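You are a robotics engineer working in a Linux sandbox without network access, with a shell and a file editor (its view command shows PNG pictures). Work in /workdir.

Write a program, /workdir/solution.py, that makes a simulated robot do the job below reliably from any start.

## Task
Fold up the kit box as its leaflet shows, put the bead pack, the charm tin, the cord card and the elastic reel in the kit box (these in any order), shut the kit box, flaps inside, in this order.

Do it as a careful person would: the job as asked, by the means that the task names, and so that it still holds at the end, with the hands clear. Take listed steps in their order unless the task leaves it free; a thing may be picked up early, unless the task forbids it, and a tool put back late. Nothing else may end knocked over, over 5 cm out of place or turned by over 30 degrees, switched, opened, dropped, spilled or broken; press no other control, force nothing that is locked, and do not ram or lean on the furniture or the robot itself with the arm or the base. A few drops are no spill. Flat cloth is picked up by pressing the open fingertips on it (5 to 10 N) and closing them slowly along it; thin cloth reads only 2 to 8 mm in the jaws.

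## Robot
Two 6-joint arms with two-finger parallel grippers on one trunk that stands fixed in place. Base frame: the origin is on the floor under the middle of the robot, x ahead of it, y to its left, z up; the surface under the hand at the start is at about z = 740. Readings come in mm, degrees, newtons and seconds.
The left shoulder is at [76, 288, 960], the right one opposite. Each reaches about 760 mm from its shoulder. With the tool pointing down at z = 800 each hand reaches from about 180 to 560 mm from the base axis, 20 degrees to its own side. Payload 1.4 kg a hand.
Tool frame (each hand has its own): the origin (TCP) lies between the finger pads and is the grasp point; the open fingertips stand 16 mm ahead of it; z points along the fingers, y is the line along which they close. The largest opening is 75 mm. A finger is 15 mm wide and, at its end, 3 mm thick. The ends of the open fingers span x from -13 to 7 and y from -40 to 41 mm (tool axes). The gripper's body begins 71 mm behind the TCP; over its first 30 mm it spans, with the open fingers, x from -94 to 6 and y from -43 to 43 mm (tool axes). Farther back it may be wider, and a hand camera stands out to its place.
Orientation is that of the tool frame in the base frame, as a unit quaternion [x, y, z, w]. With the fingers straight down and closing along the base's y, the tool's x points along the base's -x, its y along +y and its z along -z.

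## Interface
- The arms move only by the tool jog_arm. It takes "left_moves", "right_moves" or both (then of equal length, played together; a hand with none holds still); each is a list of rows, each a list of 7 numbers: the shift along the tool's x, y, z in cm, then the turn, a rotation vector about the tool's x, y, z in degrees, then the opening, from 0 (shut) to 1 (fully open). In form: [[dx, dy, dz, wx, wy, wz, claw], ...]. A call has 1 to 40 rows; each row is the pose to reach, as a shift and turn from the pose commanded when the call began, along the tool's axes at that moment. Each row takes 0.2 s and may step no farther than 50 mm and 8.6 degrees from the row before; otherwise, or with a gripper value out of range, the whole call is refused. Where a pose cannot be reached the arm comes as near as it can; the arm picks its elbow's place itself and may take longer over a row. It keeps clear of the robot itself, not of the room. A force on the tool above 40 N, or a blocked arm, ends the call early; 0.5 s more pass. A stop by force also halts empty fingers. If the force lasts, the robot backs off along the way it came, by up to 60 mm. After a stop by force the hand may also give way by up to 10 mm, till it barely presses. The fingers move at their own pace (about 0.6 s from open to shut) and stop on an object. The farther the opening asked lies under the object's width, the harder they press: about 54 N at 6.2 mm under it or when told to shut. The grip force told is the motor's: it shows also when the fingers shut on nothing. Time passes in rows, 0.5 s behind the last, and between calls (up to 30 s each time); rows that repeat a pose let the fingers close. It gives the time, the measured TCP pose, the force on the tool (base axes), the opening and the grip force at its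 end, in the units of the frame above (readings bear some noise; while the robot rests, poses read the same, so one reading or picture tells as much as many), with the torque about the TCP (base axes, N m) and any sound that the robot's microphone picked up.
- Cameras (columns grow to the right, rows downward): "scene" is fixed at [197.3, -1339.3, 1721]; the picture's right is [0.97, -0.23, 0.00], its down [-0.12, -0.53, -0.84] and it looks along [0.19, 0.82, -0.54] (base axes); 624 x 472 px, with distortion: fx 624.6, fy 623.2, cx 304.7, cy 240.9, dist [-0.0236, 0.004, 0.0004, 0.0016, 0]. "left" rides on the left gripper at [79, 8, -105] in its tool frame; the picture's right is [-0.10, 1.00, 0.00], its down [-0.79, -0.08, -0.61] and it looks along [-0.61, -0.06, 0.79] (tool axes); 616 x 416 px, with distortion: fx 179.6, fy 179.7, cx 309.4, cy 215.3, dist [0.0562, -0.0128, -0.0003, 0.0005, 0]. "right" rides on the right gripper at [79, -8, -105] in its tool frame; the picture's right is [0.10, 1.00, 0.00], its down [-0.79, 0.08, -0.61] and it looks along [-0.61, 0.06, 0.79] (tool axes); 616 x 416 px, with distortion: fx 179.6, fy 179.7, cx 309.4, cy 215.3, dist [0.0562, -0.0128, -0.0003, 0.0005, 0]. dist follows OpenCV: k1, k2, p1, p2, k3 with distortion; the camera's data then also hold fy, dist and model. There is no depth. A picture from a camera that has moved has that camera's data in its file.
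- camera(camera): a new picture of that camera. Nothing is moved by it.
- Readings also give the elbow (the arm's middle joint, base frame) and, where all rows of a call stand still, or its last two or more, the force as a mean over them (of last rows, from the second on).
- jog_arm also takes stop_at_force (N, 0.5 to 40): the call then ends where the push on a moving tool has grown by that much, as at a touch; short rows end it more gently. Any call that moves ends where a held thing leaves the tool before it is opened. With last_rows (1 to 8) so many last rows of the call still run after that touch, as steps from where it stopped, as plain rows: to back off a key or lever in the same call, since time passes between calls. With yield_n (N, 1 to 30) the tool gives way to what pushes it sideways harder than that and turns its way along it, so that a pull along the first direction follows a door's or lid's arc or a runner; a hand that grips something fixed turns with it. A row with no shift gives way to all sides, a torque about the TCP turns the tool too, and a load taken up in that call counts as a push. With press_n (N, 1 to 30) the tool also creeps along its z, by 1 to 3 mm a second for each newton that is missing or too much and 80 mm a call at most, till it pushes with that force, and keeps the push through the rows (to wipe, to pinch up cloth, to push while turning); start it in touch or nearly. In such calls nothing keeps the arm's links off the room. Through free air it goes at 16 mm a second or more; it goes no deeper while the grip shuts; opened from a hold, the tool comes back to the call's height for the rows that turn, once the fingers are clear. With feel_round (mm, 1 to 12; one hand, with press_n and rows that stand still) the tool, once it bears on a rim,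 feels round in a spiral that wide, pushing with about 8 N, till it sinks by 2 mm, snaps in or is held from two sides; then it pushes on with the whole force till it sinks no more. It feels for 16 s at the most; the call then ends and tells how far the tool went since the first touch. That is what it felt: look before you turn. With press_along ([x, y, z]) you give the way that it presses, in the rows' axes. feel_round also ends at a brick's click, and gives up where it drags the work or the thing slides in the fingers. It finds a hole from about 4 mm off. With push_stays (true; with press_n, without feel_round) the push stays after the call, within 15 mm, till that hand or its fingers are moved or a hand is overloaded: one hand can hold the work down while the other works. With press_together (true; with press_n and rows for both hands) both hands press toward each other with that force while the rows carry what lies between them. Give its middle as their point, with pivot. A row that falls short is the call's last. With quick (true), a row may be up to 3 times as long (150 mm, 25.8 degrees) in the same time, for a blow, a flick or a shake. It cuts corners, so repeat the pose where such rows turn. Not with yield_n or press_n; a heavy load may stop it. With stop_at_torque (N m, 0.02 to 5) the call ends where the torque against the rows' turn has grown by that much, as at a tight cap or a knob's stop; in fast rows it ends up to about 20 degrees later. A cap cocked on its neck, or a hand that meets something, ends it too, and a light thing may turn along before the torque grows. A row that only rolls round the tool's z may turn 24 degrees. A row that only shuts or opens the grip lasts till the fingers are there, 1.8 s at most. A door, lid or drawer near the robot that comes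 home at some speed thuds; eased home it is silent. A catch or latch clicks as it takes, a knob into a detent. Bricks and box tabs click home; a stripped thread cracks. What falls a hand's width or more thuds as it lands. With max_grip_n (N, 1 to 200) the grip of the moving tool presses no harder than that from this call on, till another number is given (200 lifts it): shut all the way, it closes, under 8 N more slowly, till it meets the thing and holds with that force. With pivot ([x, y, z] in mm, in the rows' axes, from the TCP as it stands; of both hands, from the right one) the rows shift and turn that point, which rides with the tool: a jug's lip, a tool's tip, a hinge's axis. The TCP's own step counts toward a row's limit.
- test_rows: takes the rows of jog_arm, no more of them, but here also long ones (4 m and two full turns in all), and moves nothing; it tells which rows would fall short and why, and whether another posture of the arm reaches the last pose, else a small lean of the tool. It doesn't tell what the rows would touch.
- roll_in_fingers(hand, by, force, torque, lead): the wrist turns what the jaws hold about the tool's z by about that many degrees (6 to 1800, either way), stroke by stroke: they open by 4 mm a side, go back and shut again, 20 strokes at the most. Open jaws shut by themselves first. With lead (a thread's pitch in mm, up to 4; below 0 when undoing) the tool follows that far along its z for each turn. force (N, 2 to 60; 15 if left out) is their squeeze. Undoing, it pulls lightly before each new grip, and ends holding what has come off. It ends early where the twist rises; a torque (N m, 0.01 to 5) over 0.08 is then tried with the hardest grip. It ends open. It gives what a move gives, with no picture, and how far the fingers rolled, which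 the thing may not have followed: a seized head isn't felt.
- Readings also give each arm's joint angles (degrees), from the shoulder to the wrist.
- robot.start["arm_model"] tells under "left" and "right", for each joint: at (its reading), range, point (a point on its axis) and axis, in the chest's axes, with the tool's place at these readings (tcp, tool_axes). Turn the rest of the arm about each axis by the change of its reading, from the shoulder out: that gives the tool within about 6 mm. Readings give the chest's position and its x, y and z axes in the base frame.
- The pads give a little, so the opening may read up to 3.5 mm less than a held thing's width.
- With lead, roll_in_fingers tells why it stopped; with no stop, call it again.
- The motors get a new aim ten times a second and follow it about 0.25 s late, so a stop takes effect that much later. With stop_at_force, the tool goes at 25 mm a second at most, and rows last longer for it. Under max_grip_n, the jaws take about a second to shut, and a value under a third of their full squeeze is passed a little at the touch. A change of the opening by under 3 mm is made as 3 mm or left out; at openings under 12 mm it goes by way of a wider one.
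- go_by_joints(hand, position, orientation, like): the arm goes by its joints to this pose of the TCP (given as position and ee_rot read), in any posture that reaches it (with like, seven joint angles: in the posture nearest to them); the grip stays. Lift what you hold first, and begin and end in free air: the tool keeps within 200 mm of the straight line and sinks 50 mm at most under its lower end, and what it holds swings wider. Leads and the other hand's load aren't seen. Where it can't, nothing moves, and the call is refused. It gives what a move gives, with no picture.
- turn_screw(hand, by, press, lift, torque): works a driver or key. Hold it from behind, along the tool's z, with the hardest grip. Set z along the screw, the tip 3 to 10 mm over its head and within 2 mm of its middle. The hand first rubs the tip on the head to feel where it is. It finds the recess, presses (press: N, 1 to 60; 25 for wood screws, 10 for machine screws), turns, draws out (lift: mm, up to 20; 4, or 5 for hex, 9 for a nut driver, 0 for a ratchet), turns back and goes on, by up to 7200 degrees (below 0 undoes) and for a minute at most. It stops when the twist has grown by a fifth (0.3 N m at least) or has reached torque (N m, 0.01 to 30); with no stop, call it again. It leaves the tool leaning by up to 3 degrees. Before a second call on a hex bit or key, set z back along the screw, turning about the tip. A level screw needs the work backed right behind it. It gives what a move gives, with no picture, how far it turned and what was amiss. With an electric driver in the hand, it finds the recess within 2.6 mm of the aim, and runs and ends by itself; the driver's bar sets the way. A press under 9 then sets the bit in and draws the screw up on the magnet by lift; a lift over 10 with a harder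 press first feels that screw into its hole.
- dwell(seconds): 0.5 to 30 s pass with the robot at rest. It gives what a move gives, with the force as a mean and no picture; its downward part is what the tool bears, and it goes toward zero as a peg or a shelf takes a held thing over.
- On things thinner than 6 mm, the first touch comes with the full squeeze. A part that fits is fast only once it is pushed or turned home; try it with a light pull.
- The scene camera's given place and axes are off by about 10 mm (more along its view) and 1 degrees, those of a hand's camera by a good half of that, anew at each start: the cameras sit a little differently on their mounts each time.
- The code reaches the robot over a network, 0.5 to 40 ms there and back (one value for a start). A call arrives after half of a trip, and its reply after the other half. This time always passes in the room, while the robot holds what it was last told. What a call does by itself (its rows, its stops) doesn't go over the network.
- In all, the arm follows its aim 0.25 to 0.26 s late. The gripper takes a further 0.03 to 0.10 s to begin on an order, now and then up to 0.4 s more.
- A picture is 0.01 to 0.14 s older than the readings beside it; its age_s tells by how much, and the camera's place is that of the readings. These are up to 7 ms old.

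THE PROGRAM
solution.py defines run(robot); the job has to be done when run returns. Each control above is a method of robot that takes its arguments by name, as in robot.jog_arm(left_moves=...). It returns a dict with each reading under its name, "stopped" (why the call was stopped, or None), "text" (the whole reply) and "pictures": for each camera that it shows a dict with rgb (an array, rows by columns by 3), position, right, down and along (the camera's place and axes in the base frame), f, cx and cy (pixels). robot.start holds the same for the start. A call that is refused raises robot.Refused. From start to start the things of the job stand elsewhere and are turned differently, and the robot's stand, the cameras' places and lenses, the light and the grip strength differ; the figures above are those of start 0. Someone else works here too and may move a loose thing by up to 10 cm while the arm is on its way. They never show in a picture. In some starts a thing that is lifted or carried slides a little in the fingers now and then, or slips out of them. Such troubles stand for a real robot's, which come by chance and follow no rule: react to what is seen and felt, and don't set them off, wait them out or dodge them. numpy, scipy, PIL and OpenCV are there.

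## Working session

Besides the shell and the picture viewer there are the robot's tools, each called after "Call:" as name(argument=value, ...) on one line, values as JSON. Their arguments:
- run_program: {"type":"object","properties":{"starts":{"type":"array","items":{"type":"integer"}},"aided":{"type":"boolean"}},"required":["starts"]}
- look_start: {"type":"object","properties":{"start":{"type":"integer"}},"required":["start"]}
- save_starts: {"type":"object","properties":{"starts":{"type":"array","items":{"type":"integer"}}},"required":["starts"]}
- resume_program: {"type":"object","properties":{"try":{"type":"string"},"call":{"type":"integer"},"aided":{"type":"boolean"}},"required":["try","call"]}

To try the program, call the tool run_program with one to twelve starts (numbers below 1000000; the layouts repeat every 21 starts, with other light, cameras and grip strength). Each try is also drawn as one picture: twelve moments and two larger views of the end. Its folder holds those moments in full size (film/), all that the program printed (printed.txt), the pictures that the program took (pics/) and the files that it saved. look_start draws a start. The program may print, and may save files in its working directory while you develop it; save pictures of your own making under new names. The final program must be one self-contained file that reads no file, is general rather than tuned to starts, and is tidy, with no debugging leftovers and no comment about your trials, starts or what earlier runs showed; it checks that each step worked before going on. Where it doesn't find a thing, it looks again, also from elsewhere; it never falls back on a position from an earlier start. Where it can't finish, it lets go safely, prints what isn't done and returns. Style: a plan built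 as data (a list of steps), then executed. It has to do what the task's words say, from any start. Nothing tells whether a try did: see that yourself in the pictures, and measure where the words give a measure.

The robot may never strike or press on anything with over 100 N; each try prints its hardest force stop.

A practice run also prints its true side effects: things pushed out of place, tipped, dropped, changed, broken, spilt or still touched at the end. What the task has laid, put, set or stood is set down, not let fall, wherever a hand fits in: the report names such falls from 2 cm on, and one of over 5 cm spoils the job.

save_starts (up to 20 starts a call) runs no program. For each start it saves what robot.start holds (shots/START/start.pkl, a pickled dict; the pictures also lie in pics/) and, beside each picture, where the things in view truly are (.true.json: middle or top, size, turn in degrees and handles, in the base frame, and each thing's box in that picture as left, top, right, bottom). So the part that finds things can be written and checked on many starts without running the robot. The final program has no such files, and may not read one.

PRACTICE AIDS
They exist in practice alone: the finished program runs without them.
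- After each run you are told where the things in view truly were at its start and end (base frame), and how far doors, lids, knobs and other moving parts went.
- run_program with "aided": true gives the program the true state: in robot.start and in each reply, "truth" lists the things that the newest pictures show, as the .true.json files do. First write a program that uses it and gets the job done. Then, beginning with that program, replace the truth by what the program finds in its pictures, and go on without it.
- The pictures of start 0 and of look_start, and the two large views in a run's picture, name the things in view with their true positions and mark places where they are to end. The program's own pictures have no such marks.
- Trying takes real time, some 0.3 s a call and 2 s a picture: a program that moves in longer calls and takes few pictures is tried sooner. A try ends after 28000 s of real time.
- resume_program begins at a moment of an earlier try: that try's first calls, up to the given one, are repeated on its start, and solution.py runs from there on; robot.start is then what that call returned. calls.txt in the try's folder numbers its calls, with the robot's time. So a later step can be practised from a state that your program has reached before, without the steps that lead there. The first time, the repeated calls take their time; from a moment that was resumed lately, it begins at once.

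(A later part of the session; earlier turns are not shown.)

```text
truly, at the start (base frame, mm): kit box middle [425.0, 138.0, 741.0], turned 50.0 degrees; bead pack middle [388.0, -148.0, 754.0], turned -74.0 degrees; kit box inside top [424.0, 139.0, 743.0], turned 50.0 degrees; charm tin middle [455.0, -129.0, 754.0], turned -74.0 degrees; cord card middle [527.0, -109.0, 754.0], turned -74.0 degrees; elastic reel middle [599.0, -88.0, 754.0], turned -74.0 degrees; kit box left back ear middle [285.0, 102.0, 741.0], turned to 0.0 degrees (shut 90.0, open 0.0); kit box left side middle [350.0, 47.0, 741.0], turned to 0.0 degrees (shut 90.0, open 0.0); kit box back wall middle [359.0, 193.0, 741.0], turned to -0.0 degrees (shut 90.0, open 0.0); kit box left lid wing middle [226.0, 163.0, 741.0], turned to 0.0 degrees (shut 90.0, open 0.0); kit box lid middle [298.0, 244.0, 741.0], turned to -0.0 degrees (shut 90.0, open 0.0); kit box left front ear middle [417.0, -9.0, 741.0], turned to -0.0 degrees (shut 90.0, open 0.0); beige goods board middle [493.0, -118.0, 743.0], turned -74.0 degrees; kit box front wall middle [491.0, 83.0, 741.0], turned to -0.0 degrees (shut 90.0, open 0.0); kit box wall top middle [510.0, 67.0, 741.0], turned to -0.0 degrees (shut 90.0, open 0.0); kit box lid flap middle [239.0, 293.0, 741.0], turned to 0.0 degrees (shut 90.0, open 0.0)
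truly, at the end (base frame, mm): kit box middle [372.0, 161.0, 741.0], turned -20.0 degrees; kit box inside top [373.0, 162.0, 743.0], turned -20.0 degrees; kit box lid middle [374.0, 167.0, 781.0], turned to 95.9 degrees (shut 90.0, open 0.0); kit box wall top middle [351.0, 103.0, 785.0], turned to 80.8 degrees (shut 90.0, open 0.0); kit box back wall middle [395.0, 222.0, 763.0], turned to 87.3 degrees (shut 90.0, open 0.0); kit box inner wall middle [352.0, 107.0, 764.0], turned to 98.1 degrees (shut 90.0, open 0.0); kit box lid flap middle [354.0, 111.0, 761.0], turned to 83.7 degrees (shut 90.0, open 0.0); kit box front wall middle [349.0, 100.0, 763.0], turned to 89.4 degrees (shut 90.0, open 0.0); kit box left side middle [282.0, 194.0, 763.0], turned to 89.9 degrees (shut 90.0, open 0.0); kit box right side middle [462.0, 127.0, 763.0], turned to 89.7 degrees (shut 90.0, open 0.0); beige goods board middle [496.0, -117.0, 743.0], turned -74.0 degrees
truly, parts that move: kit box left back ear turns from 90 (shut) to 0 (open) degrees: 0 at the start, -11.4 to 171.1 on the way, 89.4 at the end; kit box left side turns from 90 (shut) to 0 (open) degrees: 0 at the start, 0 to 139.8 on the way, 89.9 at the end; kit box back wall turns from 90 (shut) to 0 (open) degrees: -0 at the start, -0.2 to 90.6 on the way, 87.3 at the end; kit box left lid wing turns from 90 (shut) to 0 (open) degrees: 0 at the start, 0 to 161 on the way, 94.7 at the end; kit box lid turns from 90 (shut) to 0 (open) degrees: -0 at the start, -0.1 to 95.9 on the way, 95.9 at the end; kit box left front ear turns from 90 (shut) to 0 (open) degrees: -0 at the start, -11.4 to 165.9 on the way, 89.5 at the end; kit box front wall turns from 90 (shut) to 0 (open) degrees: -0 at the start, -0 to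 91 on the way, 89.4 at the end; kit box wall top turns from 90 (shut) to 0 (open) degrees: -0 at the start, -0 to 97.4 on the way, 80.8 at the end
shut the box: test

start 306: the program ran to its end; ended at 888 s after 544 calls; force stops 0; side effects: none; picture: runs/087_start306/film.png
truly, at the start (base frame, mm): kit box middle [458.0, 167.0, 741.0], turned -115.0 degrees; bead pack middle [364.0, -68.0, 754.0], turned -134.0 degrees; kit box inside top [459.0, 166.0, 743.0], turned -115.0 degrees; charm tin middle [414.0, -117.0, 754.0], turned -134.0 degrees; cord card middle [468.0, -169.0, 754.0], turned -134.0 degrees; elastic reel middle [522.0, -222.0, 754.0], turned -134.0 degrees; kit box right front ear middle [329.0, 96.0, 741.0], turned to -0.0 degrees (shut 90.0, open 0.0); kit box right side middle [408.0, 59.0, 741.0], turned to 0.0 degrees (shut 90.0, open 0.0); kit box front wall middle [380.0, 203.0, 741.0], turned to -0.0 degrees (shut 90.0, open 0.0); kit box wall top middle [357.0, 213.0, 741.0], turned to -0.0 degrees (shut 90.0, open 0.0); kit box inner wall middle [335.0, 223.0, 741.0], turned to -0.0 degrees (shut 90.0, open 0.0); kit box right back ear middle [486.0, 24.0, 741.0], turned to 0.0 degrees (shut 90.0, open 0.0); kit box back wall middle [536.0, 131.0, 741.0], turned to -0.0 degrees (shut 90.0, open 0.0); kit box left front ear middle [427.0, 311.0, 741.0], turned to -0.0 degrees (shut 90.0, open 0.0); beige goods board middle [443.0, -145.0, 743.0], turned -134.0 degrees; kit box right lid wing middle [566.0, -2.0, 741.0], turned to 0.0 degrees (shut 90.0, open 0.0)
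truly, at the end (base frame, mm): kit box middle [424.0, 107.0, 741.0], turned -24.0 degrees; kit box inside top [425.0, 109.0, 743.0], turned -24.0 degrees; kit box lid middle [427.0, 113.0, 781.0], turned to 94.7 degrees (shut 90.0, open 0.0); kit box wall top middle [399.0, 51.0, 785.0], turned to 82.0 degrees (shut 90.0, open 0.0); kit box back wall middle [451.0, 166.0, 763.0], turned to 88.5 degrees (shut 90.0, open 0.0); kit box inner wall middle [401.0, 55.0, 764.0], turned to 97.0 degrees (shut 90.0, open 0.0); kit box lid flap middle [403.0, 58.0, 761.0], turned to 85.1 degrees (shut 90.0, open 0.0); kit box front wall middle [398.0, 48.0, 763.0], turned to 89.4 degrees (shut 90.0, open 0.0); kit box left side middle [336.0, 146.0, 763.0], turned to 89.9 degrees (shut 90.0, open 0.0); kit box right lid wing middle [508.0, 74.0, 765.0], turned to 97.0 degrees (shut 90.0, open 0.0); kit box right side middle [513.0, 68.0, 763.0], turned to 89.6 degrees (shut 90.0, open 0.0); beige goods board middle [443.0, -145.0, 743.0], turned -134.0 degrees
truly, parts that move: kit box right front ear turns from 90 (shut) to 0 (open) degrees: -0 at the start, -21.4 to 165.2 on the way, 89.5 at the end; kit box right side turns from 90 (shut) to 0 (open) degrees: 0 at the start, 0 to 143.6 on the way, 89.6 at the end; kit box front wall turns from 90 (shut) to 0 (open) degrees: -0 at the start, -0 to 90.7 on the way, 89.4 at the end; kit box wall top turns from 90 (shut) to 0 (open) degrees: -0 at the start, -0 to 98 on the way, 82 at the end; kit box inner wall turns from 90 (shut) to 0 (open) degrees: -0 at the start, -0 to 110.2 on the way, 97 at the end; kit box right back ear turns from 90 (shut) to 0 (open) degrees: 0 at the start, -21.4 to 172 on the way, 89.4 at the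 end; kit box back wall turns from 90 (shut) to 0 (open) degrees: -0 at the start, -0.3 to 90.6 on the way, 88.5 at the end; kit box left front ear turns from 90 (shut) to 0 (open) degrees: -0 at the start, -20.8 to 162.3 on the way, 89.5 at the end
shut the box: test

start 307: the program ran to its end; ended at 895 s after 544 calls; force stops 0; side effects: none; picture: runs/087_start307/film.png
truly, at the start (base frame, mm): kit box middle [466.0, 28.0, 741.0], turned 8.0 degrees; bead pack middle [337.0, -296.0, 754.0], turned -69.0 degrees; kit box inside top [466.0, 30.0, 743.0], turned 8.0 degrees; charm tin middle [403.0, -271.0, 754.0], turned -69.0 degrees; cord card middle [472.0, -243.0, 754.0], turned -69.0 degrees; elastic reel middle [542.0, -216.0, 754.0], turned -69.0 degrees; kit box left side middle [349.0, 11.0, 741.0], turned to 0.0 degrees (shut 90.0, open 0.0); kit box left back ear middle [337.0, 96.0, 741.0], turned to 0.0 degrees (shut 90.0, open 0.0); beige goods board middle [440.0, -256.0, 743.0], turned -69.0 degrees; kit box left front ear middle [362.0, -76.0, 741.0], turned to -0.0 degrees (shut 90.0, open 0.0); kit box left lid wing middle [335.0, 180.0, 741.0], turned to 0.0 degrees (shut 90.0, open 0.0); kit box back wall middle [454.0, 113.0, 741.0], turned to -0.0 degrees (shut 90.0, open 0.0); kit box front wall middle [479.0, -57.0, 741.0], turned to -0.0 degrees (shut 90.0, open 0.0); kit box inner wall middle [486.0, -105.0, 741.0], turned to 0.0 degrees (shut 90.0, open 0.0); kit box wall top middle [482.0, -81.0, 741.0], turned to -0.0 degrees (shut 90.0, open 0.0); kit box lid middle [443.0, 193.0, 741.0], turned to -0.0 degrees (shut 90.0, open 0.0)
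truly, at the end (base frame, mm): kit box middle [442.0, 54.0, 741.0], turned -12.0 degrees; kit box inside top [442.0, 56.0, 743.0], turned -12.0 degrees; kit box lid middle [443.0, 61.0, 781.0], turned to 95.8 degrees (shut 90.0, open 0.0); kit box wall top middle [429.0, -6.0, 785.0], turned to 83.4 degrees (shut 90.0, open 0.0); kit box back wall middle [455.0, 118.0, 763.0], turned to 87.4 degrees (shut 90.0, open 0.0); kit box left back ear middle [384.0, 129.0, 763.0], turned to 89.5 degrees (shut 90.0, open 0.0); kit box left lid wing middle [355.0, 78.0, 765.0], turned to 97.0 degrees (shut 90.0, open 0.0); kit box inner wall middle [429.0, -2.0, 764.0], turned to 95.6 degrees (shut 90.0, open 0.0); kit box lid flap middle [430.0, 3.0, 761.0], turned to 83.7 degrees (shut 90.0, open 0.0); kit box front wall middle [428.0, -9.0, 763.0], turned to 89.4 degrees (shut 90.0, open 0.0); kit box left side middle [348.0, 75.0, 763.0], turned to 90.8 degrees (shut 90.0, open 0.0); kit box right lid wing middle [531.0, 40.0, 765.0], turned to 95.8 degrees (shut 90.0, open 0.0); kit box right side middle [536.0, 34.0, 763.0], turned to 89.8 degrees (shut 90.0, open 0.0); beige goods board middle [440.0, -256.0, 743.0], turned -69.0 degrees
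truly, parts that move: kit box left side turns from 90 (shut) to 0 (open) degrees: 0 at the start, 0 to 140.7 on the way, 90.8 at the end; kit box left back ear turns from 90 (shut) to 0 (open) degrees: 0 at the start, -13.2 to 171.5 on the way, 89.5 at the end; kit box left front ear turns from 90 (shut) to 0 (open) degrees: -0 at the start, -13.3 to 165.8 on the way, 89.6 at the end; kit box left lid wing turns from 90 (shut) to 0 (open) degrees: 0 at the start, 0 to 162.1 on the way, 97 at the end; kit box back wall turns from 90 (shut) to 0 (open) degrees: -0 at the start, -0.3 to 90.6 on the way, 87.4 at the end; kit box front wall turns from 90 (shut) to 0 (open) degrees: -0 at the start, -0 to 91.4 on the way, 89.4 at the end; kit box inner wall turns from 90 (shut) to 0 (open) degrees: 0 at the start, 0 to 110.2 on the way, 95.6 at the end; kit box wall top turns from 90 (shut) to 0 (open) degrees: -0 at the start, -0 to 98.1 on the way, 83.4 at the end
shut the box: test

start 308: the program ran to its end; ended at 863 s after 543 calls; force stops 0; side effects: none; picture: runs/087_start308/film.png
truly, at the start (base frame, mm): kit box middle [441.0, 53.0, 741.0], turned 6.0 degrees; bead pack middle [613.0, -202.0, 754.0], turned 93.0 degrees; kit box inside top [441.0, 54.0, 743.0], turned 6.0 degrees; charm tin middle [543.0, -206.0, 754.0], turned 93.0 degrees; cord card middle [468.0, -210.0, 754.0], turned 93.0 degrees; elastic reel middle [393.0, -215.0, 754.0], turned 93.0 degrees; kit box left back ear middle [315.0, 125.0, 741.0], turned to 0.0 degrees (shut 90.0, open 0.0); kit box left side middle [323.0, 40.0, 741.0], turned to 0.0 degrees (shut 90.0, open 0.0); kit box left lid wing middle [316.0, 209.0, 741.0], turned to 0.0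 degrees (shut 90.0, open 0.0); kit box back wall middle [432.0, 138.0, 741.0], turned to -0.0 degrees (shut 90.0, open 0.0); kit box left front ear middle [333.0, -47.0, 741.0], turned to -0.0 degrees (shut 90.0, open 0.0); kit box lid middle [423.0, 218.0, 741.0], turned to -0.0 degrees (shut 90.0, open 0.0); kit box front wall middle [450.0, -33.0, 741.0], turned to -0.0 degrees (shut 90.0, open 0.0); beige goods board middle [503.0, -208.0, 743.0], turned 93.0 degrees; kit box wall top middle [452.0, -58.0, 741.0], turned to -0.0 degrees (shut 90.0, open 0.0); kit box inner wall middle [455.0, -82.0, 741.0], turned to 0.0 degrees (shut 90.0, open 0.0)
truly, at the end (base frame, mm): kit box inside top [461.0, -7.0, 743.0], turned -31.0 degrees; kit box lid middle [464.0, -2.0, 781.0], turned to 95.9 degrees (shut 90.0, open 0.0); kit box wall top middle [429.0, -60.0, 785.0], turned to 81.3 degrees (shut 90.0, open 0.0); kit box back wall middle [494.0, 47.0, 763.0], turned to 87.3 degrees (shut 90.0, open 0.0); kit box inner wall middle [431.0, -57.0, 764.0], turned to 97.7 degrees (shut 90.0, open 0.0); kit box left lid wing middle [385.0, 44.0, 765.0], turned to 91.7 degrees (shut 90.0, open 0.0); kit box lid flap middle [433.0, -53.0, 761.0], turned to 83.7 degrees (shut 90.0, open 0.0); kit box left back ear middle [431.0, 82.0, 763.0], turned to 89.3 degrees (shut 90.0, open 0.0); kit box front wall middle [427.0, -63.0, 763.0], turned to 89.4 degrees (shut 90.0, open 0.0); kit box left side middle [378.0, 42.0, 763.0], turned to 89.7 degrees (shut 90.0, open 0.0); kit box left front ear middle [369.0, -24.0, 763.0], turned to 89.5 degrees (shut 90.0, open 0.0); kit box right side middle [543.0, -58.0, 763.0], turned to 89.8 degrees (shut 90.0, open 0.0); beige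 goods board middle [503.0, -208.0, 743.0], turned 93.0 degrees; box leaflet middle [878.0, 57.0, 873.0], turned -74.0 degrees
truly, parts that move: kit box left back ear turns from 90 (shut) to 0 (open) degrees: 0 at the start, -8.9 to 170.2 on the way, 89.3 at the end; kit box left side turns from 90 (shut) to 0 (open) degrees: 0 at the start, 0 to 138.6 on the way, 89.7 at the end; kit box left lid wing turns from 90 (shut) to 0 (open) degrees: 0 at the start, 0 to 153.6 on the way, 91.7 at the end; kit box back wall turns from 90 (shut) to 0 (open) degrees: -0 at the start, -0.2 to 90.6 on the way, 87.3 at the end; kit box left front ear turns from 90 (shut) to 0 (open) degrees: -0 at the start, -8.9 to 165.6 on the way, 89.5 at the end; kit box lid turns from 90 (shut) to 0 (open) degrees: -0 at the start, -0.2 to 95.9 on the way, 95.9 at the end; kit box front wall turns from 90 (shut) to 0 (open) degrees: -0 at the start, -0 to 90.9 on the way, 89.4 at the end; kit box wall top turns from 90 (shut) to 0 (open) degrees: -0 at the start, -0 to 97.5 on the way, 81.3 at the end
shut the box: test

start 309: the program ran to its end; ended at 1135 s after 772 calls; force stops 0; side effects: none; picture: runs/087_start309/film.png
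truly, at the start (base frame, mm): kit box middle [427.0, 132.0, 741.0], turned 17.0 degrees; bead pack middle [628.0, -192.0, 754.0], turned 95.0 degrees; kit box inside top [427.0, 133.0, 743.0], turned 17.0 degrees; charm tin middle [558.0, -198.0, 754.0], turned 95.0 degrees; cord card middle [484.0, -205.0, 754.0], turned 95.0 degrees; elastic reel middle [409.0, -211.0, 754.0], turned 95.0 degrees; kit box left side middle [314.0, 97.0, 741.0], turned to 0.0 degrees (shut 90.0, open 0.0); beige goods board middle [519.0, -202.0, 743.0], turned 95.0 degrees; kit box left back ear middle [290.0, 178.0, 741.0], turned to 0.0 degrees (shut 90.0, open 0.0); kit box left front ear middle [340.0, 13.0, 741.0], turned to -0.0 degrees (shut 90.0, open 0.0); kit box left lid wing middle [274.0, 262.0, 741.0], turned to 0.0 degrees (shut 90.0, open 0.0); kit box back wall middle [402.0, 214.0, 741.0], turned to -0.0 degrees (shut 90.0, open 0.0); kit box front wall middle [453.0, 50.0, 741.0], turned to -0.0 degrees (shut 90.0, open 0.0); kit box wall top middle [460.0, 26.0, 741.0], turned to -0.0 degrees (shut 90.0, open 0.0); kit box inner wall middle [467.0, 3.0, 741.0], turned to -0.0 degrees (shut 90.0, open 0.0); kit box lid middle [378.0, 291.0, 741.0], turned to -0.0 degrees (shut 90.0, open 0.0)
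truly, at the end (base frame, mm): kit box middle [539.0, 8.0, 741.0], turned -14.0 degrees; kit box lid middle [541.0, 19.0, 801.0], turned to 78.3 degrees (shut 90.0, open 0.0); kit box lid flap middle [527.0, -41.0, 802.0], turned to 87.9 degrees (shut 90.0, open 0.0); kit box wall top middle [524.0, -51.0, 785.0], turned to 85.0 degrees (shut 90.0, open 0.0); kit box left lid wing middle [452.0, 33.0, 787.0], turned to 97.9 degrees (shut 90.0, open 0.0); kit box back wall middle [554.0, 72.0, 763.0], turned to 85.2 degrees (shut 90.0, open 0.0); kit box inner wall middle [525.0, -47.0, 764.0], turned to 94.0 degrees (shut 90.0, open 0.0); kit box front wall middle [523.0, -54.0, 763.0], turned to 89.3 degrees (shut 90.0, open 0.0); kit box right side middle [633.0, -14.0, 763.0], turned to 89.8 degrees (shut 90.0, open 0.0); kit box left side middle [445.0, 31.0, 763.0], turned to 89.3 degrees (shut 90.0, open 0.0); beige goods board middle [521.0, -201.0, 743.0], turned 95.0 degrees; box leaflet middle [838.0, 118.0, 873.0], turned -79.0 degrees
truly, parts that move: kit box left side turns from 90 (shut) to 0 (open) degrees: 0 at the start, 0 to 140 on the way, 89.3 at the end; kit box left back ear turns from 90 (shut) to 0 (open) degrees: 0 at the start, -11.8 to 172 on the way, 89.2 at the end; kit box left front ear turns from 90 (shut) to 0 (open) degrees: -0 at the start, -11.8 to 164.9 on the way, 89.5 at the end; kit box left lid wing turns from 90 (shut) to 0 (open) degrees: 0 at the start, 0 to 165.3 on the way, 97.9 at the end; kit box back wall turns from 90 (shut) to 0 (open) degrees: -0 at the start, -0.2 to 90.7 on the way, 85.2 at the end; kit box front wall turns from 90 (shut) to 0 (open) degrees: -0 at the start, -0 to 90.8 on the way, 89.3 at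 the end; kit box wall top turns from 90 (shut) to 0 (open) degrees: -0 at the start, -0 to 98.6 on the way, 85 at the end; kit box inner wall turns from 90 (shut) to 0 (open) degrees: -0 at the start, -0 to 110.2 on the way, 94 at the end
put the bead pack in the box: it is gone
shut the box: the flap does not go in
shut the box: the lid does not go all the way down
shut the box: the flap does not go in
shut the box: the lid does not go all the way down
shut the box: the flap does not go in
Giving up: 5 tries did not do it. Not done: shut the box.

start 310: the program ran to its end; ended at 1142 s after 741 calls; force stops 0; side effects: none; picture: runs/087_start310/film.png
truly, at the start (base frame, mm): kit box middle [449.0, 259.0, 741.0], turned -117.0 degrees; bead pack middle [537.0, -15.0, 754.0], turned 113.0 degrees; kit box inside top [450.0, 258.0, 743.0], turned -117.0 degrees; charm tin middle [473.0, -42.0, 754.0], turned 113.0 degrees; cord card middle [404.0, -72.0, 754.0], turned 113.0 degrees; elastic reel middle [335.0, -102.0, 754.0], turned 113.0 degrees; kit box right front ear middle [317.0, 194.0, 741.0], turned to -0.0 degrees (shut 90.0, open 0.0); beige goods board middle [436.0, -58.0, 743.0], turned 113.0 degrees; kit box right side middle [395.0, 154.0, 741.0], turned to 0.0 degrees (shut 90.0, open 0.0); kit box front wall middle [372.0, 298.0, 741.0], turned to -0.0 degrees (shut 90.0, open 0.0); kit box wall top middle [350.0, 309.0, 741.0], turned to -0.0 degrees (shut 90.0, open 0.0); kit box inner wall middle [328.0, 320.0, 741.0], turned to 0.0 degrees (shut 90.0, open 0.0); kit box right back ear middle [471.0, 115.0, 741.0], turned to 0.0 degrees (shut 90.0, open 0.0); kit box back wall middle [525.0, 220.0, 741.0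], turned to -0.0 degrees (shut 90.0, open 0.0); kit box left front ear middle [424.0, 404.0, 741.0], turned to -0.0 degrees (shut 90.0, open 0.0); kit box left side middle [502.0, 364.0, 741.0], turned to 0.0 degrees (shut 90.0, open 0.0)
truly, at the end (base frame, mm): kit box middle [377.0, 156.0, 741.0], turned -18.0 degrees; kit box inside top [378.0, 158.0, 743.0], turned -18.0 degrees; kit box lid middle [380.0, 163.0, 781.0], turned to 95.9 degrees (shut 90.0, open 0.0); kit box wall top middle [358.0, 98.0, 785.0], turned to 80.5 degrees (shut 90.0, open 0.0); kit box back wall middle [398.0, 218.0, 763.0], turned to 87.3 degrees (shut 90.0, open 0.0); kit box inner wall middle [359.0, 102.0, 765.0], turned to 98.5 degrees (shut 90.0, open 0.0); kit box lid flap middle [361.0, 106.0, 761.0], turned to 83.7 degrees (shut 90.0, open 0.0); kit box front wall middle [357.0, 95.0, 763.0], turned to 89.4 degrees (shut 90.0, open 0.0); kit box left lid wing middle [294.0, 190.0, 765.0], turned to 98.5 degrees (shut 90.0, open 0.0); kit box right side middle [469.0, 126.0, 763.0], turned to 89.7 degrees (shut 90.0, open 0.0); kit box left side middle [286.0, 187.0, 763.0], turned to 89.9 degrees (shut 90.0, open 0.0); beige goods board middle [437.0, -58.0, 743.0], turned 113.0 degrees
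truly, parts that move: kit box right front ear turns from 90 (shut) to 0 (open) degrees: -0 at the start, -9.7 to 165.1 on the way, 89.5 at the end; kit box right side turns from 90 (shut) to 0 (open) degrees: 0 at the start, 0 to 139 on the way, 89.7 at the end; kit box front wall turns from 90 (shut) to 0 (open) degrees: -0 at the start, -0 to 91 on the way, 89.4 at the end; kit box wall top turns from 90 (shut) to 0 (open) degrees: -0 at the start, -0 to 98.5 on the way, 80.5 at the end; kit box inner wall turns from 90 (shut) to 0 (open) degrees: 0 at the start, 0 to 109.9 on the way, 98.5 at the end; kit box right back ear turns from 90 (shut) to 0 (open) degrees: 0 at the start, -9.6 to 169.5 on the way, 89.4 at the end; kit box back wall turns from 90 (shut) to 0 (open) degrees: -0 at the start, -0.2 to 90.6 on the way, 87.3 at the end; kit box left front ear turns from 90 (shut) to 0 (open) degrees: -0 at the start, -9.2 to 164.1 on the way, 89.5 at the end
fold up the right side: it stands at 3 degrees
put the bead pack in the box: it is not between the fingers
put the charm tin in the box: it is not between the fingers
put the charm tin in the box: it has been moved
shut the box: test
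```

```bash
cd /workdir
grep -nE "^==|team@|FAILED|scanned" runs/087_start309/log.txt | sed -n '/== 10/,$p' | cut -c1-170; python3 dev/placed.py 87
```

```text
406:== 10 raise the lid @390 640s real 1484s
418:   team@400 [('l', [-35, 36, 1]), ('r', [[35, 8], 270, 32, 6, -1])] margin 8
441:   scanned bw=36(38) lid=4(0)
442:== 11 put the bead pack in the box @424 708s real 1646s
443:   team@424 [('l', [90, 21])] margin 8
449:   FAILED it is gone
460:   team@437 [('r', [270, 30])] margin 7
480:== 12 put the cord card in the box @455 749s real 1713s
481:   team@455 [('r', [180, 30])] margin 8
508:== 13 put the charm tin in the box @478 785s real 1780s
509:   team@478 [('r', [270, 21])] margin 11
530:== 14 put the elastic reel in the box @497 813s real 1827s
531:   team@497 [('r', [270, 38])] margin 10
552:== 15 shut the box @516 840s real 1873s
553:   team@516 [('l', [28, 1]), ('r', [14, -1])] margin 11
629:   FAILED the flap does not go in
636:   scanned bw=86(85) lid=100(78)
637:   team@599 [('l', [28, 1]), ('r', [22, -1])] margin 9
653:   FAILED the lid does not go all the way down
660:   scanned bw=90(85) lid=72(78)
661:   team@618 [('l', [28, 1]), ('r', [30, -1])] margin 7
722:   FAILED the flap does not go in
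730:   scanned bw=86(85) lid=100(78)
731:   team@686 [('l', [28, 1]), ('r', [14, -1])] margin 6
746:   FAILED the lid does not go all the way down
752:   scanned bw=90(85) lid=72(78)
753:   team@703 [('l', [28, 1]), ('r', [22, -1])] margin 4
818:   FAILED the flap does not go in
819:   FAILED 5 tries did not do it
824:== end @772 1135s real 2543s {'LS': 89.3, 'lbe': 89.2, 'lfe': 89.5, 'lw': 97.9, 'bw': 85.2, 'fw': 89.3, 'wt': 85.0, 'iw': 94.0, 'lid': 78.3, 'rbe': 89.2, 'rw': 94.9, 
pack r180 1 mean [-51. -25.] sd [0. 0.] min [-51. -25.] max [-51. -25.]
pack r270 11 mean [-44. -25.] sd [3.2 5.2] min [-49. -32.] max [-38. -16.]
card l270 1 mean [ 37. -15.] sd [0. 0.] min [ 37. -15.] max [ 37. -15.]
card r180 1 mean [ 31. -29.] sd [0. 0.] min [ 31. -29.] max [ 31. -29.]
card r270 10 mean [ 39. -26.] sd [2.8 4.1] min [ 37. -34.] max [ 45. -21.]
tin r270 12 mean [-42.  28.] sd [3.4 2.6] min [-48.  22.] max [-36.  33.]
reel l270 1 mean [38. 28.] sd [0. 0.] min [38. 28.] max [38. 28.]
reel r270 11 mean [41. 24.] sd [3.4 3.2] min [36. 19.] max [47. 30.]
```

```bash
cd /workdir && sed -n '442,628p' runs/087_start309/log.txt | grep -v "spot\|seen_from" | cut -c1-175
```

```text
== 11 put the bead pack in the box @424 708s real 1646s
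   team@424 [('l', [90, 21])] margin 8
425 take/rise R(35,6,191)e(2,0,-1)
426 take/travel L(-291,270,198)e(1,-2,2)g75 R(-67,-332,196)e(-2,2,-1)
   FAILED it is gone
429 let_go L(-295,268,87)e(-2,-2,-1)g75 R(-69,-332,196)e(-2,0,0)
430 let_go/rise L(-294,266,195)e(1,-2,2)g75
431 let_go/get_in_st
432 let_go/get_in_st
   look@434 ok n2 fit116,136 place(509,9,-15) off(2,0,0;0.1)
435 view/travel L(-184,180,236)e(-1,0,-3)g75 R(-99,-212,237)e(-1,-1,-2)g75
   team@437 [('r', [270, 30])] margin 7
438 take/travel L(-225,242,199)e(0,0,1)g75 R(157,-157,104)e(-3,1,-0)g75
443 take/go_to R(156,-164,29)e(-2,0,-1)g75
444 p2158/take R(154,-165,3)e(-6,-2,3)F(0,0,-2)g75
445 p2158/take R(167,-159,24)e(2,2,9)g75
446 p2158/take R(162,-162,4)e(-2,-1,0)g75
447 p2158/take R(163,-161,3)e(-1,0,-1)g58G15
448 p2162 R(161,-163,61)e(-2,-2,-5)g58G15
449 p2164/travel L(-226,243,198)e(-1,1,1)g75 R(-45,-26,64)e(-4,1,-1)g58G14
   look@450 ok n1 fit77,96 place(510,10,-15) off(0,-2,0;-0.1)
451 p2167 R(-44,-26,53)e(-3,0,-2)g58G15
452 p2168/set_down R(-46,-28,10)e(-5,-2,-2)g58G14
453 p2168/set_down R(-40,-25,3)e(-5,-1,0)F(0,0,-2)g58G15
454 p2168/set_down R(-42,-24,3)e(-2,1,-0)g67 MOVED  pack(-163,191)
455 set_down/rise R(-41,-24,100)e(1,0,-0)g67
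== 12 put the cord card in the box @455 749s real 1713s
   team@455 [('r', [180, 30])] margin 8
456 take/travel L(-225,242,198)e(-1,1,0)g75 R(27,-219,100)e(-3,-2,-4)g74
461 take/go_to R(34,-219,28)e(1,-2,-1)g56
462 p2158/take R(30,-217,4)e(-3,-3,3)F(0,0,-2)g56
463 p2158/take R(26,-208,13)e(-5,1,-3)g56
464 p2158/take R(27,-208,3)e(-4,1,-1)g56
465 p2158/take R(27,-207,3)e(-4,2,-1)g32G14
466 p2162 R(30,-212,64)e(-1,0,-1)g32G14
467 p2164/travel L(-226,242,198)e(-2,2,0)g75 R(38,-23,65)e(-1,0,-1)g32G14
   look@468 BAD n1 fit46,92 place(510,10,-15) 
   look@468 BAD n1 fit3,127 place(510,10,-15) 
   look@468 BAD n1 fit16,99 place(510,10,-15) 
   look@468 BAD n1 fit36,90 place(510,10,-15) 
469 view/rise R(40,-22,179)e(2,1,-10)g32G14
470 view/travel L(-184,178,238)e(-2,-1,-1)g75 R(-101,-212,237)e(-2,1,-2)g32G14
   look@472 ok n2 fit68,86 place(509,8,-15) off(1,2,0;0.5)
473 look/travel L(-225,241,198)e(1,0,1)g75 R(40,-20,187)e(0,0,-2)g32G14
474 p2167 R(37,-24,51)e(-2,-1,-5)g32G14
475 p2168/set_down R(38,-23,11)e(-1,0,-1)g32G14
476 p2168/set_down R(38,-23,2)e(-3,-1,-1)F(0,0,-2)g32G14
477 p2168/set_down R(37,-22,2)e(-1,1,0)g40 MOVED  card(50,177) box(1,-4,0;-0;t0)
478 set_down/rise R(34,-22,98)e(-3,0,-2)g40 box(1,-4,0;-0;t0)
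== 13 put the charm tin in the box @478 785s real 1780s
   team@478 [('r', [270, 21])] margin 11
479 take/rise R(34,-21,101)e(0,1,1)g40 box(1,-4,0;-0;t0)
480 take/travel L(-226,242,197)e(1,0,-0)g75 R(96,-188,99)e(-5,-3,-6)g74 box(1,-4,0;-0;t0)
485 take/go_to R(106,-194,29)e(0,0,-0)g67 box(1,-4,0;-0;t0)
486 p2158/take R(102,-196,3)e(-4,-2,2)F(0,0,-2)g67 box(1,-4,0;-0;t0)
487 p2158/take R(101,-192,10)e(-2,-3,-5)g67 box(1,-4,0;-0;t0)
488 p2158/take R(104,-188,4)e(1,1,1)g67 box(1,-4,0;-0;t0)
489 p2158/take R(101,-189,2)e(-2,1,-1)g42G14 box(1,-4,0;-0;t0)
490 p2162 R(102,-188,62)e(-1,1,-3)g42G14 box(1,-4,0;-0;t0)
491 p2164/travel L(-226,243,197)e(0,1,-0)g75 R(-40,18,64)e(1,-2,-2)g42G14 box(1,-4,0;-0;t0)
   look@492 ok n1 fit86,103 place(511,4,-16) off(-2,-1,0;0.3)
493 p2167 R(-39,18,54)e(2,-2,-1)g42G15
494 p2168/set_down R(-40,17,10)e(1,-3,-2)g42G15
495 p2168/set_down R(-41,22,4)e(1,-3,2)F(0,0,-2)g42G15
496 p2168/set_down R(-38,22,7)e(2,1,3)g51 MOVED m tin(-77,235)
497 set_down/rise R(-39,21,96)e(0,-1,-4)g51
== 14 put the elastic reel in the box @497 813s real 1827s
   team@497 [('r', [270, 38])] margin 10
498 take/rise R(-39,20,96)e(0,0,-4)g51
499 take/travel L(-232,245,197)e(0,1,-0)g75 R(-40,-233,105)e(-1,0,0)g75
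504 take/go_to R(-39,-241,27)e(-2,0,-3)g70
505 p2158/take R(-39,-241,5)e(-5,-1,4)F(0,0,-2)g70
506 p2158/take R(-41,-237,17)e(-5,0,0)g70
507 p2158/take R(-42,-236,4)e(-6,1,-1)g70
508 p2158/take R(-42,-236,5)e(-6,1,-0)g45G14
509 p2162 R(-40,-235,66)e(-2,2,1)g45G14
510 p2164/travel L(-232,245,197)e(0,1,-0)g75 R(38,22,65)e(-5,-1,-1)g45G14
   look@511 ok n1 fit67,83 place(510,5,-15) off(2,0,0;-0.2)
512 p2167 R(41,23,56)e(-2,0,1)g45G14
513 p2168/set_down R(40,20,10)e(-3,-2,-2)g45G15
514 p2168/set_down R(45,26,3)e(-4,0,0)F(0,0,-2)g45G14
515 p2168/set_down R(44,26,3)e(0,1,1)g54 MOVED  reel(151,226)
516 set_down/rise R(42,26,94)e(-2,-1,-6)g54
== 15 shut the box @516 840s real 1873s
   team@516 [('l', [28, 1]), ('r', [14, -1])] margin 11
517 approach/rise R(43,24,191)e(1,-1,2)g54
518 approach/travel L(-4,240,187)e(-4,-1,-2) R(2,-45,188)e(2,0,-1)
   look@520 ok n2 fit62,92 place(511,5,-16) off(-1,0,0;0.3)
521 p2245/push_over L(0,226,75)e(0,0,-1) R(-2,-47,48)e(-2,-2,-4)
522 p2245/push_over R(-1,-47,45)e(-1,-2,2)F(0,1,-11)
523 p2245/push_over L(-3,156,48)e(-3,0,-3) R(-1,-47,45)e(-1,-2,2)F(0,1,-11)
524 push_over/follow L(-1,123,85)e(-1,-5,3)F(0,-1,1) R(-1,-47,44)e(-1,-2,1)F(0,1,-11) bw=54
525 push_over/follow L(-2,101,96)e(-2,0,-2)F(0,-1,1) R(-1,-47,44)e(-1,-2,1)F(0,0,-10) bw=67 lid=3
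526 push_over/follow L(-2,73,103)e(-2,-1,-1)F(0,-1,1) R(-1,-46,44)e(-1,-1,1)F(0,1,-10) bw=82 iw=96 lid=5
527 push_over/follow L(1,53,103)e(1,1,-0)F(0,-2,0) R(-1,-46,44)e(-1,-1,1)F(0,1,-10) bw=91 lid=10
528 push_over/follow L(2,44,98)e(2,5,-1)F(0,-2,-0) R(-1,-46,44)e(-1,-1,1)F(0,1,-10) lid=21
529 push_over/follow L(1,31,94)e(1,2,0)F(0,-3,-1) R(-2,-45,45)e(-2,0,2)F(0,2,-10) lid=34
530 push_over/follow L(0,16,82)e(0,-3,-3)F(0,-4,-2) R(-2,-45,45)e(-2,0,2)F(0,2,-10) lid=54
531 push_over/follow L(0,9,72)e(0,-1,-1)F(0,-2,-2) R(-2,-45,44)e(-2,0,1)F(0,1,-10) lid=66
532 p2245/push_over L(0,9,72)e(0,-1,-0)F(0,-1,-2) R(-1,-48,44)e(-1,-3,-4) flap=59
533 push_over/steer L(0,9,72)e(0,-1,-0)F(0,-1,-2) R(-3,-50,49)e(-3,-3,-5)F(0,1,0) flap=50
534 push_over/steer L(0,9,72)e(0,-1,0)F(0,-1,-2) R(-3,-50,51)e(-3,-3,-3)F(0,2,1)
535 p2245/push_over L(0,9,72)e(0,-1,0)F(0,-1,-2) R(3,-90,77)e(3,10,13)F(0,2,1) rbe=90 flap=48
536 <genexpr>/tuck L(0,9,72)e(0,-1,-0)F(0,-1,-2) R(-1,-100,58)e(-1,-2,-1)
537 <genexpr>/tuck L(0,8,69)e(0,-1,-0)F(0,-1,-2) lid=69
538 tuck/steer L(0,7,67)e(0,-1,0)F(0,-1,-2) R(-2,-95,58)e(-2,-1,-1)F(0,0,0) lid=72
539 tuck/steer L(0,7,67)e(0,-1,-1)F(0,-1,-2) R(1,-92,59)e(1,2,-0)F(0,0,1)
540 tuck/steer L(0,7,67)e(0,-1,-2)F(0,-1,-2) R(3,-78,61)e(3,0,2)F(0,0,1)
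541 tuck/steer L(0,7,66)e(0,-1,-2)F(0,0,-2) R(2,-73,57)e(2,-1,1)F(0,0,0) flap=57
542 tuck/steer L(0,7,66)e(0,-1,-2)F(0,0,-1) R(1,-68,53)e(1,-2,-1)F(0,1,0) lid=73 flap=68
543 tuck/steer L(0,9,66)e(0,1,-2)F(0,0,-1) R(2,-57,55)e(2,3,3)F(0,2,0) bw=88 lid=76 flap=75
544 tuck/steer L(0,8,66)e(0,0,-2)F(0,0,-1) R(1,-56,55)e(1,-1,4)F(0,2,-1) flap=73 box(0,3,0;-0;t0)
545 tuck/steer L(0,8,66)e(0,0,-2)F(0,0,-1) R(1,-54,54)e(1,-4,3)F(0,2,-1) lid=79 MOVED m tin(1,4) MOVED  reel(2,4) box(0,4,0;-0;t0)
546 tuck/steer L(0,8,66)e(0,0,-2)F(0,0,-1) R(1,-53,54)e(1,-3,3)F(0,3,-2) lbe=89 bw=86 flap=70 MOVED  card(2,4) box(1,5,0;-0;t0)
547 tuck/steer L(0,8,67)e(0,0,-2)F(0,0,-1) R(1,-53,52)e(1,-3,1)F(0,3,-3) box(0,7,0;-0;t0)
548 tuck/steer L(0,8,67)e(0,0,-2)F(0,0,-1) R(1,-52,52)e(1,-2,1)F(0,4,-3) box(0,8,0;-0;t0)
549 tuck/steer L(1,8,66)e(1,1,2)F(0,0,-0) R(1,-51,52)e(1,0,1)F(0,4,-3) box(1,9,0;-0;t0)
550 tuck/steer L(2,8,67)e(2,2,7)F(0,0,-1) R(1,-51,52)e(1,0,1)F(0,4,-3) box(1,9,0;-0;t0)
551 tuck/steer L(2,8,67)e(2,3,10)F(0,-1,-2) R(1,-51,52)e(1,0,1)F(-1,4,-3) box(1,9,0;-0;t0)
552 tuck/steer L(2,8,67)e(2,4,12)F(0,-1,-3) R(1,-51,52)e(1,0,1)F(-1,4,-4) box(1,9,0;-0;t0)
553 tuck/steer L(2,8,68)e(2,4,13)F(0,-2,-5) R(1,-51,52)e(1,0,1)F(-1,4,-4) box(1,9,0;-0;t0)
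554 tuck/steer L(3,8,68)e(3,4,13)F(0,-2,-7) R(1,-51,52)e(1,0,1)F(-1,4,-4) box(1,9,0;-0;t0)
555 <genexpr>/tuck L(-1,-1,56)e(-1,-5,1)F(0,-2,-7) R(1,-98,57)e(1,0,-2) bw=91 lid=85 flap=34 box(-1,5,0;-0;t0)
556 <genexpr>/tuck L(-3,7,67)e(-3,-2,-2)F(0,-1,-2) bw=88 lid=78 flap=48 box(-1,5,0;-0;t0)
557 tuck/steer L(-3,6,67)e(-3,-2,-0)F(0,-1,-2) R(1,-94,59)e(1,0,0)F(0,0,0) box(-1,5,0;-0;t0)
558 tuck/steer L(-2,7,68)e(-2,-1,1)F(0,0,-2) R(0,-93,60)e(0,1,1)F(0,0,0) box(-1,5,0;-0;t0)
559 tuck/steer L(-1,8,69)e(-1,0,1)F(0,0,-2) R(-1,-79,58)e(-1,-1,-1)F(0,0,0) box(-1,5,0;-0;t0)
560 tuck/steer L(-1,8,70)e(-1,0,1)F(0,0,-2) R(-1,-70,57)e(-1,2,1)F(0,1,0) box(-1,5,0;-0;t0)
561 tuck/steer L(0,8,70)e(0,0,1)F(0,0,-2) R(0,-67,54)e(0,-1,-0)F(0,1,0) flap=56 box(-1,5,0;-0;t0)
562 tuck/steer L(1,10,70)e(1,2,1)F(0,0,-2) R(0,-61,49)e(0,-1,-3)F(0,2,0) bw=85 flap=65 box(-1,6,0;-0;t0)
563 tuck/steer L(2,11,71)e(2,3,2)F(0,0,-3) R(1,-57,49)e(1,-2,-2)F(0,2,1) flap=71 MOVED  pack(3,3) box(1,9,0;-0;t0)
564 tuck/steer L(2,11,71)e(2,3,2)F(0,0,-3) R(3,-44,55)e(3,4,4)F(0,2,1) flap=77 MOVED  card(2,5) MOVED m tin(2,6) MOVED  reel(2,6) box(1,13,0;-0;t0)
565 tuck/steer L(2,10,70)e(2,3,6)F(0,-1,-3) R(3,-44,55)e(3,5,4)F(0,2,0) box(1,13,0;-0;t0)
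566 tuck/steer L(2,9,70)e(2,3,10)F(0,-1,-4) R(-1,-48,52)e(-1,1,1)F(0,1,-0) flap=74 box(2,12,0;-0;t0)
567 tuck/steer L(3,8,69)e(3,4,11)F(0,-2,-5) R(-1,-49,51)e(-1,0,-0)F(0,1,-1) lid=80 flap=69 box(2,12,0;-0;t0)
568 tuck/steer L(3,8,69)e(3,4,14)F(0,-3,-7) R(-1,-49,51)e(-1,0,-0)F(0,1,-1) box(2,12,0;-0;t0)
569 tuck/steer L(3,8,70)e(3,4,14)F(0,-3,-9) R(-1,-49,51)e(-1,0,-0)F(0,1,-1) box(2,12,0;-0;t0)
570 tuck/steer L(-1,-3,56)e(-1,-8,1)F(0,-4,-9) R(-1,-48,51)e(-1,1,-0)F(0,1,-1) lbe=91 bw=91 lid=86 flap=28 MOVED  card(-3,-5) MOVED m tin(-3,-5) MOVED  reel(-3,-5) box(-1,7,0;
571 tuck/press L(-2,-3,56)e(-2,-7,3)F(0,-2,-5) R(-1,-80,56)e(-1,0,-0) box(-1,7,0;-0;t0)
572 press/steer L(-1,-1,55)e(-1,-4,8)F(0,-1,-5) box(-1,7,0;-0;t0)
573 press/steer L(0,0,55)e(0,-4,8)F(0,0,-7) box(-1,7,0;-0;t0)
574 press/steer L(0,0,55)e(0,-3,8)F(0,0,-8) flap=25 box(-1,7,0;-0;t0)
575 <genexpr>/tuck L(0,0,55)e(0,-3,8)F(0,0,-8) R(0,-99,59)e(0,-1,-0) box(-1,7,0;-0;t0)
576 <genexpr>/tuck L(-4,3,64)e(-4,-6,-6)F(0,-1,-2) bw=89 lid=81 flap=44 box(-1,7,0;-0;t0)
577 tuck/steer L(-2,4,65)e(-2,-4,-3)F(0,0,-1) R(1,-92,61)e(1,2,2)F(0,0,0) box(-1,7,0;-0;t0)
578 tuck/steer L(0,7,65)e(0,-1,-3)F(0,1,-1) R(0,-93,59)e(0,1,-0)F(0,0,-0) bw=87 box(-1,7,0;-0;t0)
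579 tuck/steer L(3,10,68)e(3,1,-0)F(0,1,-0) R(-2,-82,56)e(-2,-4,-3)F(0,0,-0) lid=79 box(-1,6,0;-0;t0)
580 tuck/steer L(3,10,71)e(3,2,3)F(0,0,-0) R(1,-70,58)e(1,2,2)F(0,1,0) bw=85 lid=77 box(-1,6,0;-0;t0)
581 tuck/steer L(3,10,71)e(3,2,3)F(0,0,-1) R(0,-66,53)e(0,0,-1)F(0,1,-0) flap=52 box(-1,6,0;-0;t0)
582 tuck/steer L(3,8,71)e(3,0,3)F(0,0,-1) R(0,-62,49)e(0,-2,-3)F(0,2,0) flap=60 box(-1,6,0;-0;t0)
583 tuck/steer L(3,10,71)e(3,1,3)F(0,0,-2) R(0,-59,47)e(0,-4,-4)F(0,2,1) flap=68 box(-1,7,0;-0;t0)
584 tuck/steer L(4,10,74)e(4,2,5)F(0,0,-2) R(1,-53,48)e(1,-7,-3)F(0,3,2) lid=75 flap=78 box(0,8,0;-0;t0)
585 tuck/steer L(4,11,74)e(4,2,6)F(0,0,-2) R(1,-51,48)e(1,-5,-3)F(0,4,2) flap=81 box(1,9,0;-0;t0)
586 tuck/steer L(5,12,76)e(5,4,8)F(0,0,-2) R(2,-47,50)e(2,-1,-1)F(0,4,3) lid=73 flap=87 box(1,9,0;-0;t0)
587 tuck/steer L(5,12,76)e(5,5,12)F(-1,-1,-3) R(2,-46,49)e(2,1,-2)F(0,4,3) box(1,9,0;-0;t0)
588 tuck/steer L(5,12,77)e(5,6,16)F(-1,-2,-4) R(2,-46,49)e(2,1,-2)F(0,4,4) box(2,9,0;-0;t0)
589 tuck/steer L(5,9,71)e(5,5,13)F(-1,-3,-7) R(2,-44,54)e(2,3,3)F(0,4,4) wt=85 iw=94 lid=77 flap=89 box(1,9,0;-0;t0)
590 tuck/steer L(6,9,72)e(6,5,16)F(-1,-3,-9) R(2,-43,57)e(2,4,6)F(0,4,3) box(1,9,0;-0;t0)
591 tuck/steer L(5,9,72)e(5,5,16)F(-1,-4,-9) R(2,-43,58)e(2,4,7)F(0,3,2) box(1,9,0;-0;t0)
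592 tuck/steer L(5,8,72)e(5,3,17)F(-2,-5,-9) R(1,-44,56)e(1,3,5)F(-1,3,1) bw=87 box(1,9,0;-0;t0)
```

```bash
cd /workdir && python3 dev/inbox.py 87 205 300 301 302 303 304 305 306 307 308 309 310 && echo ok
```

```text
ok
```

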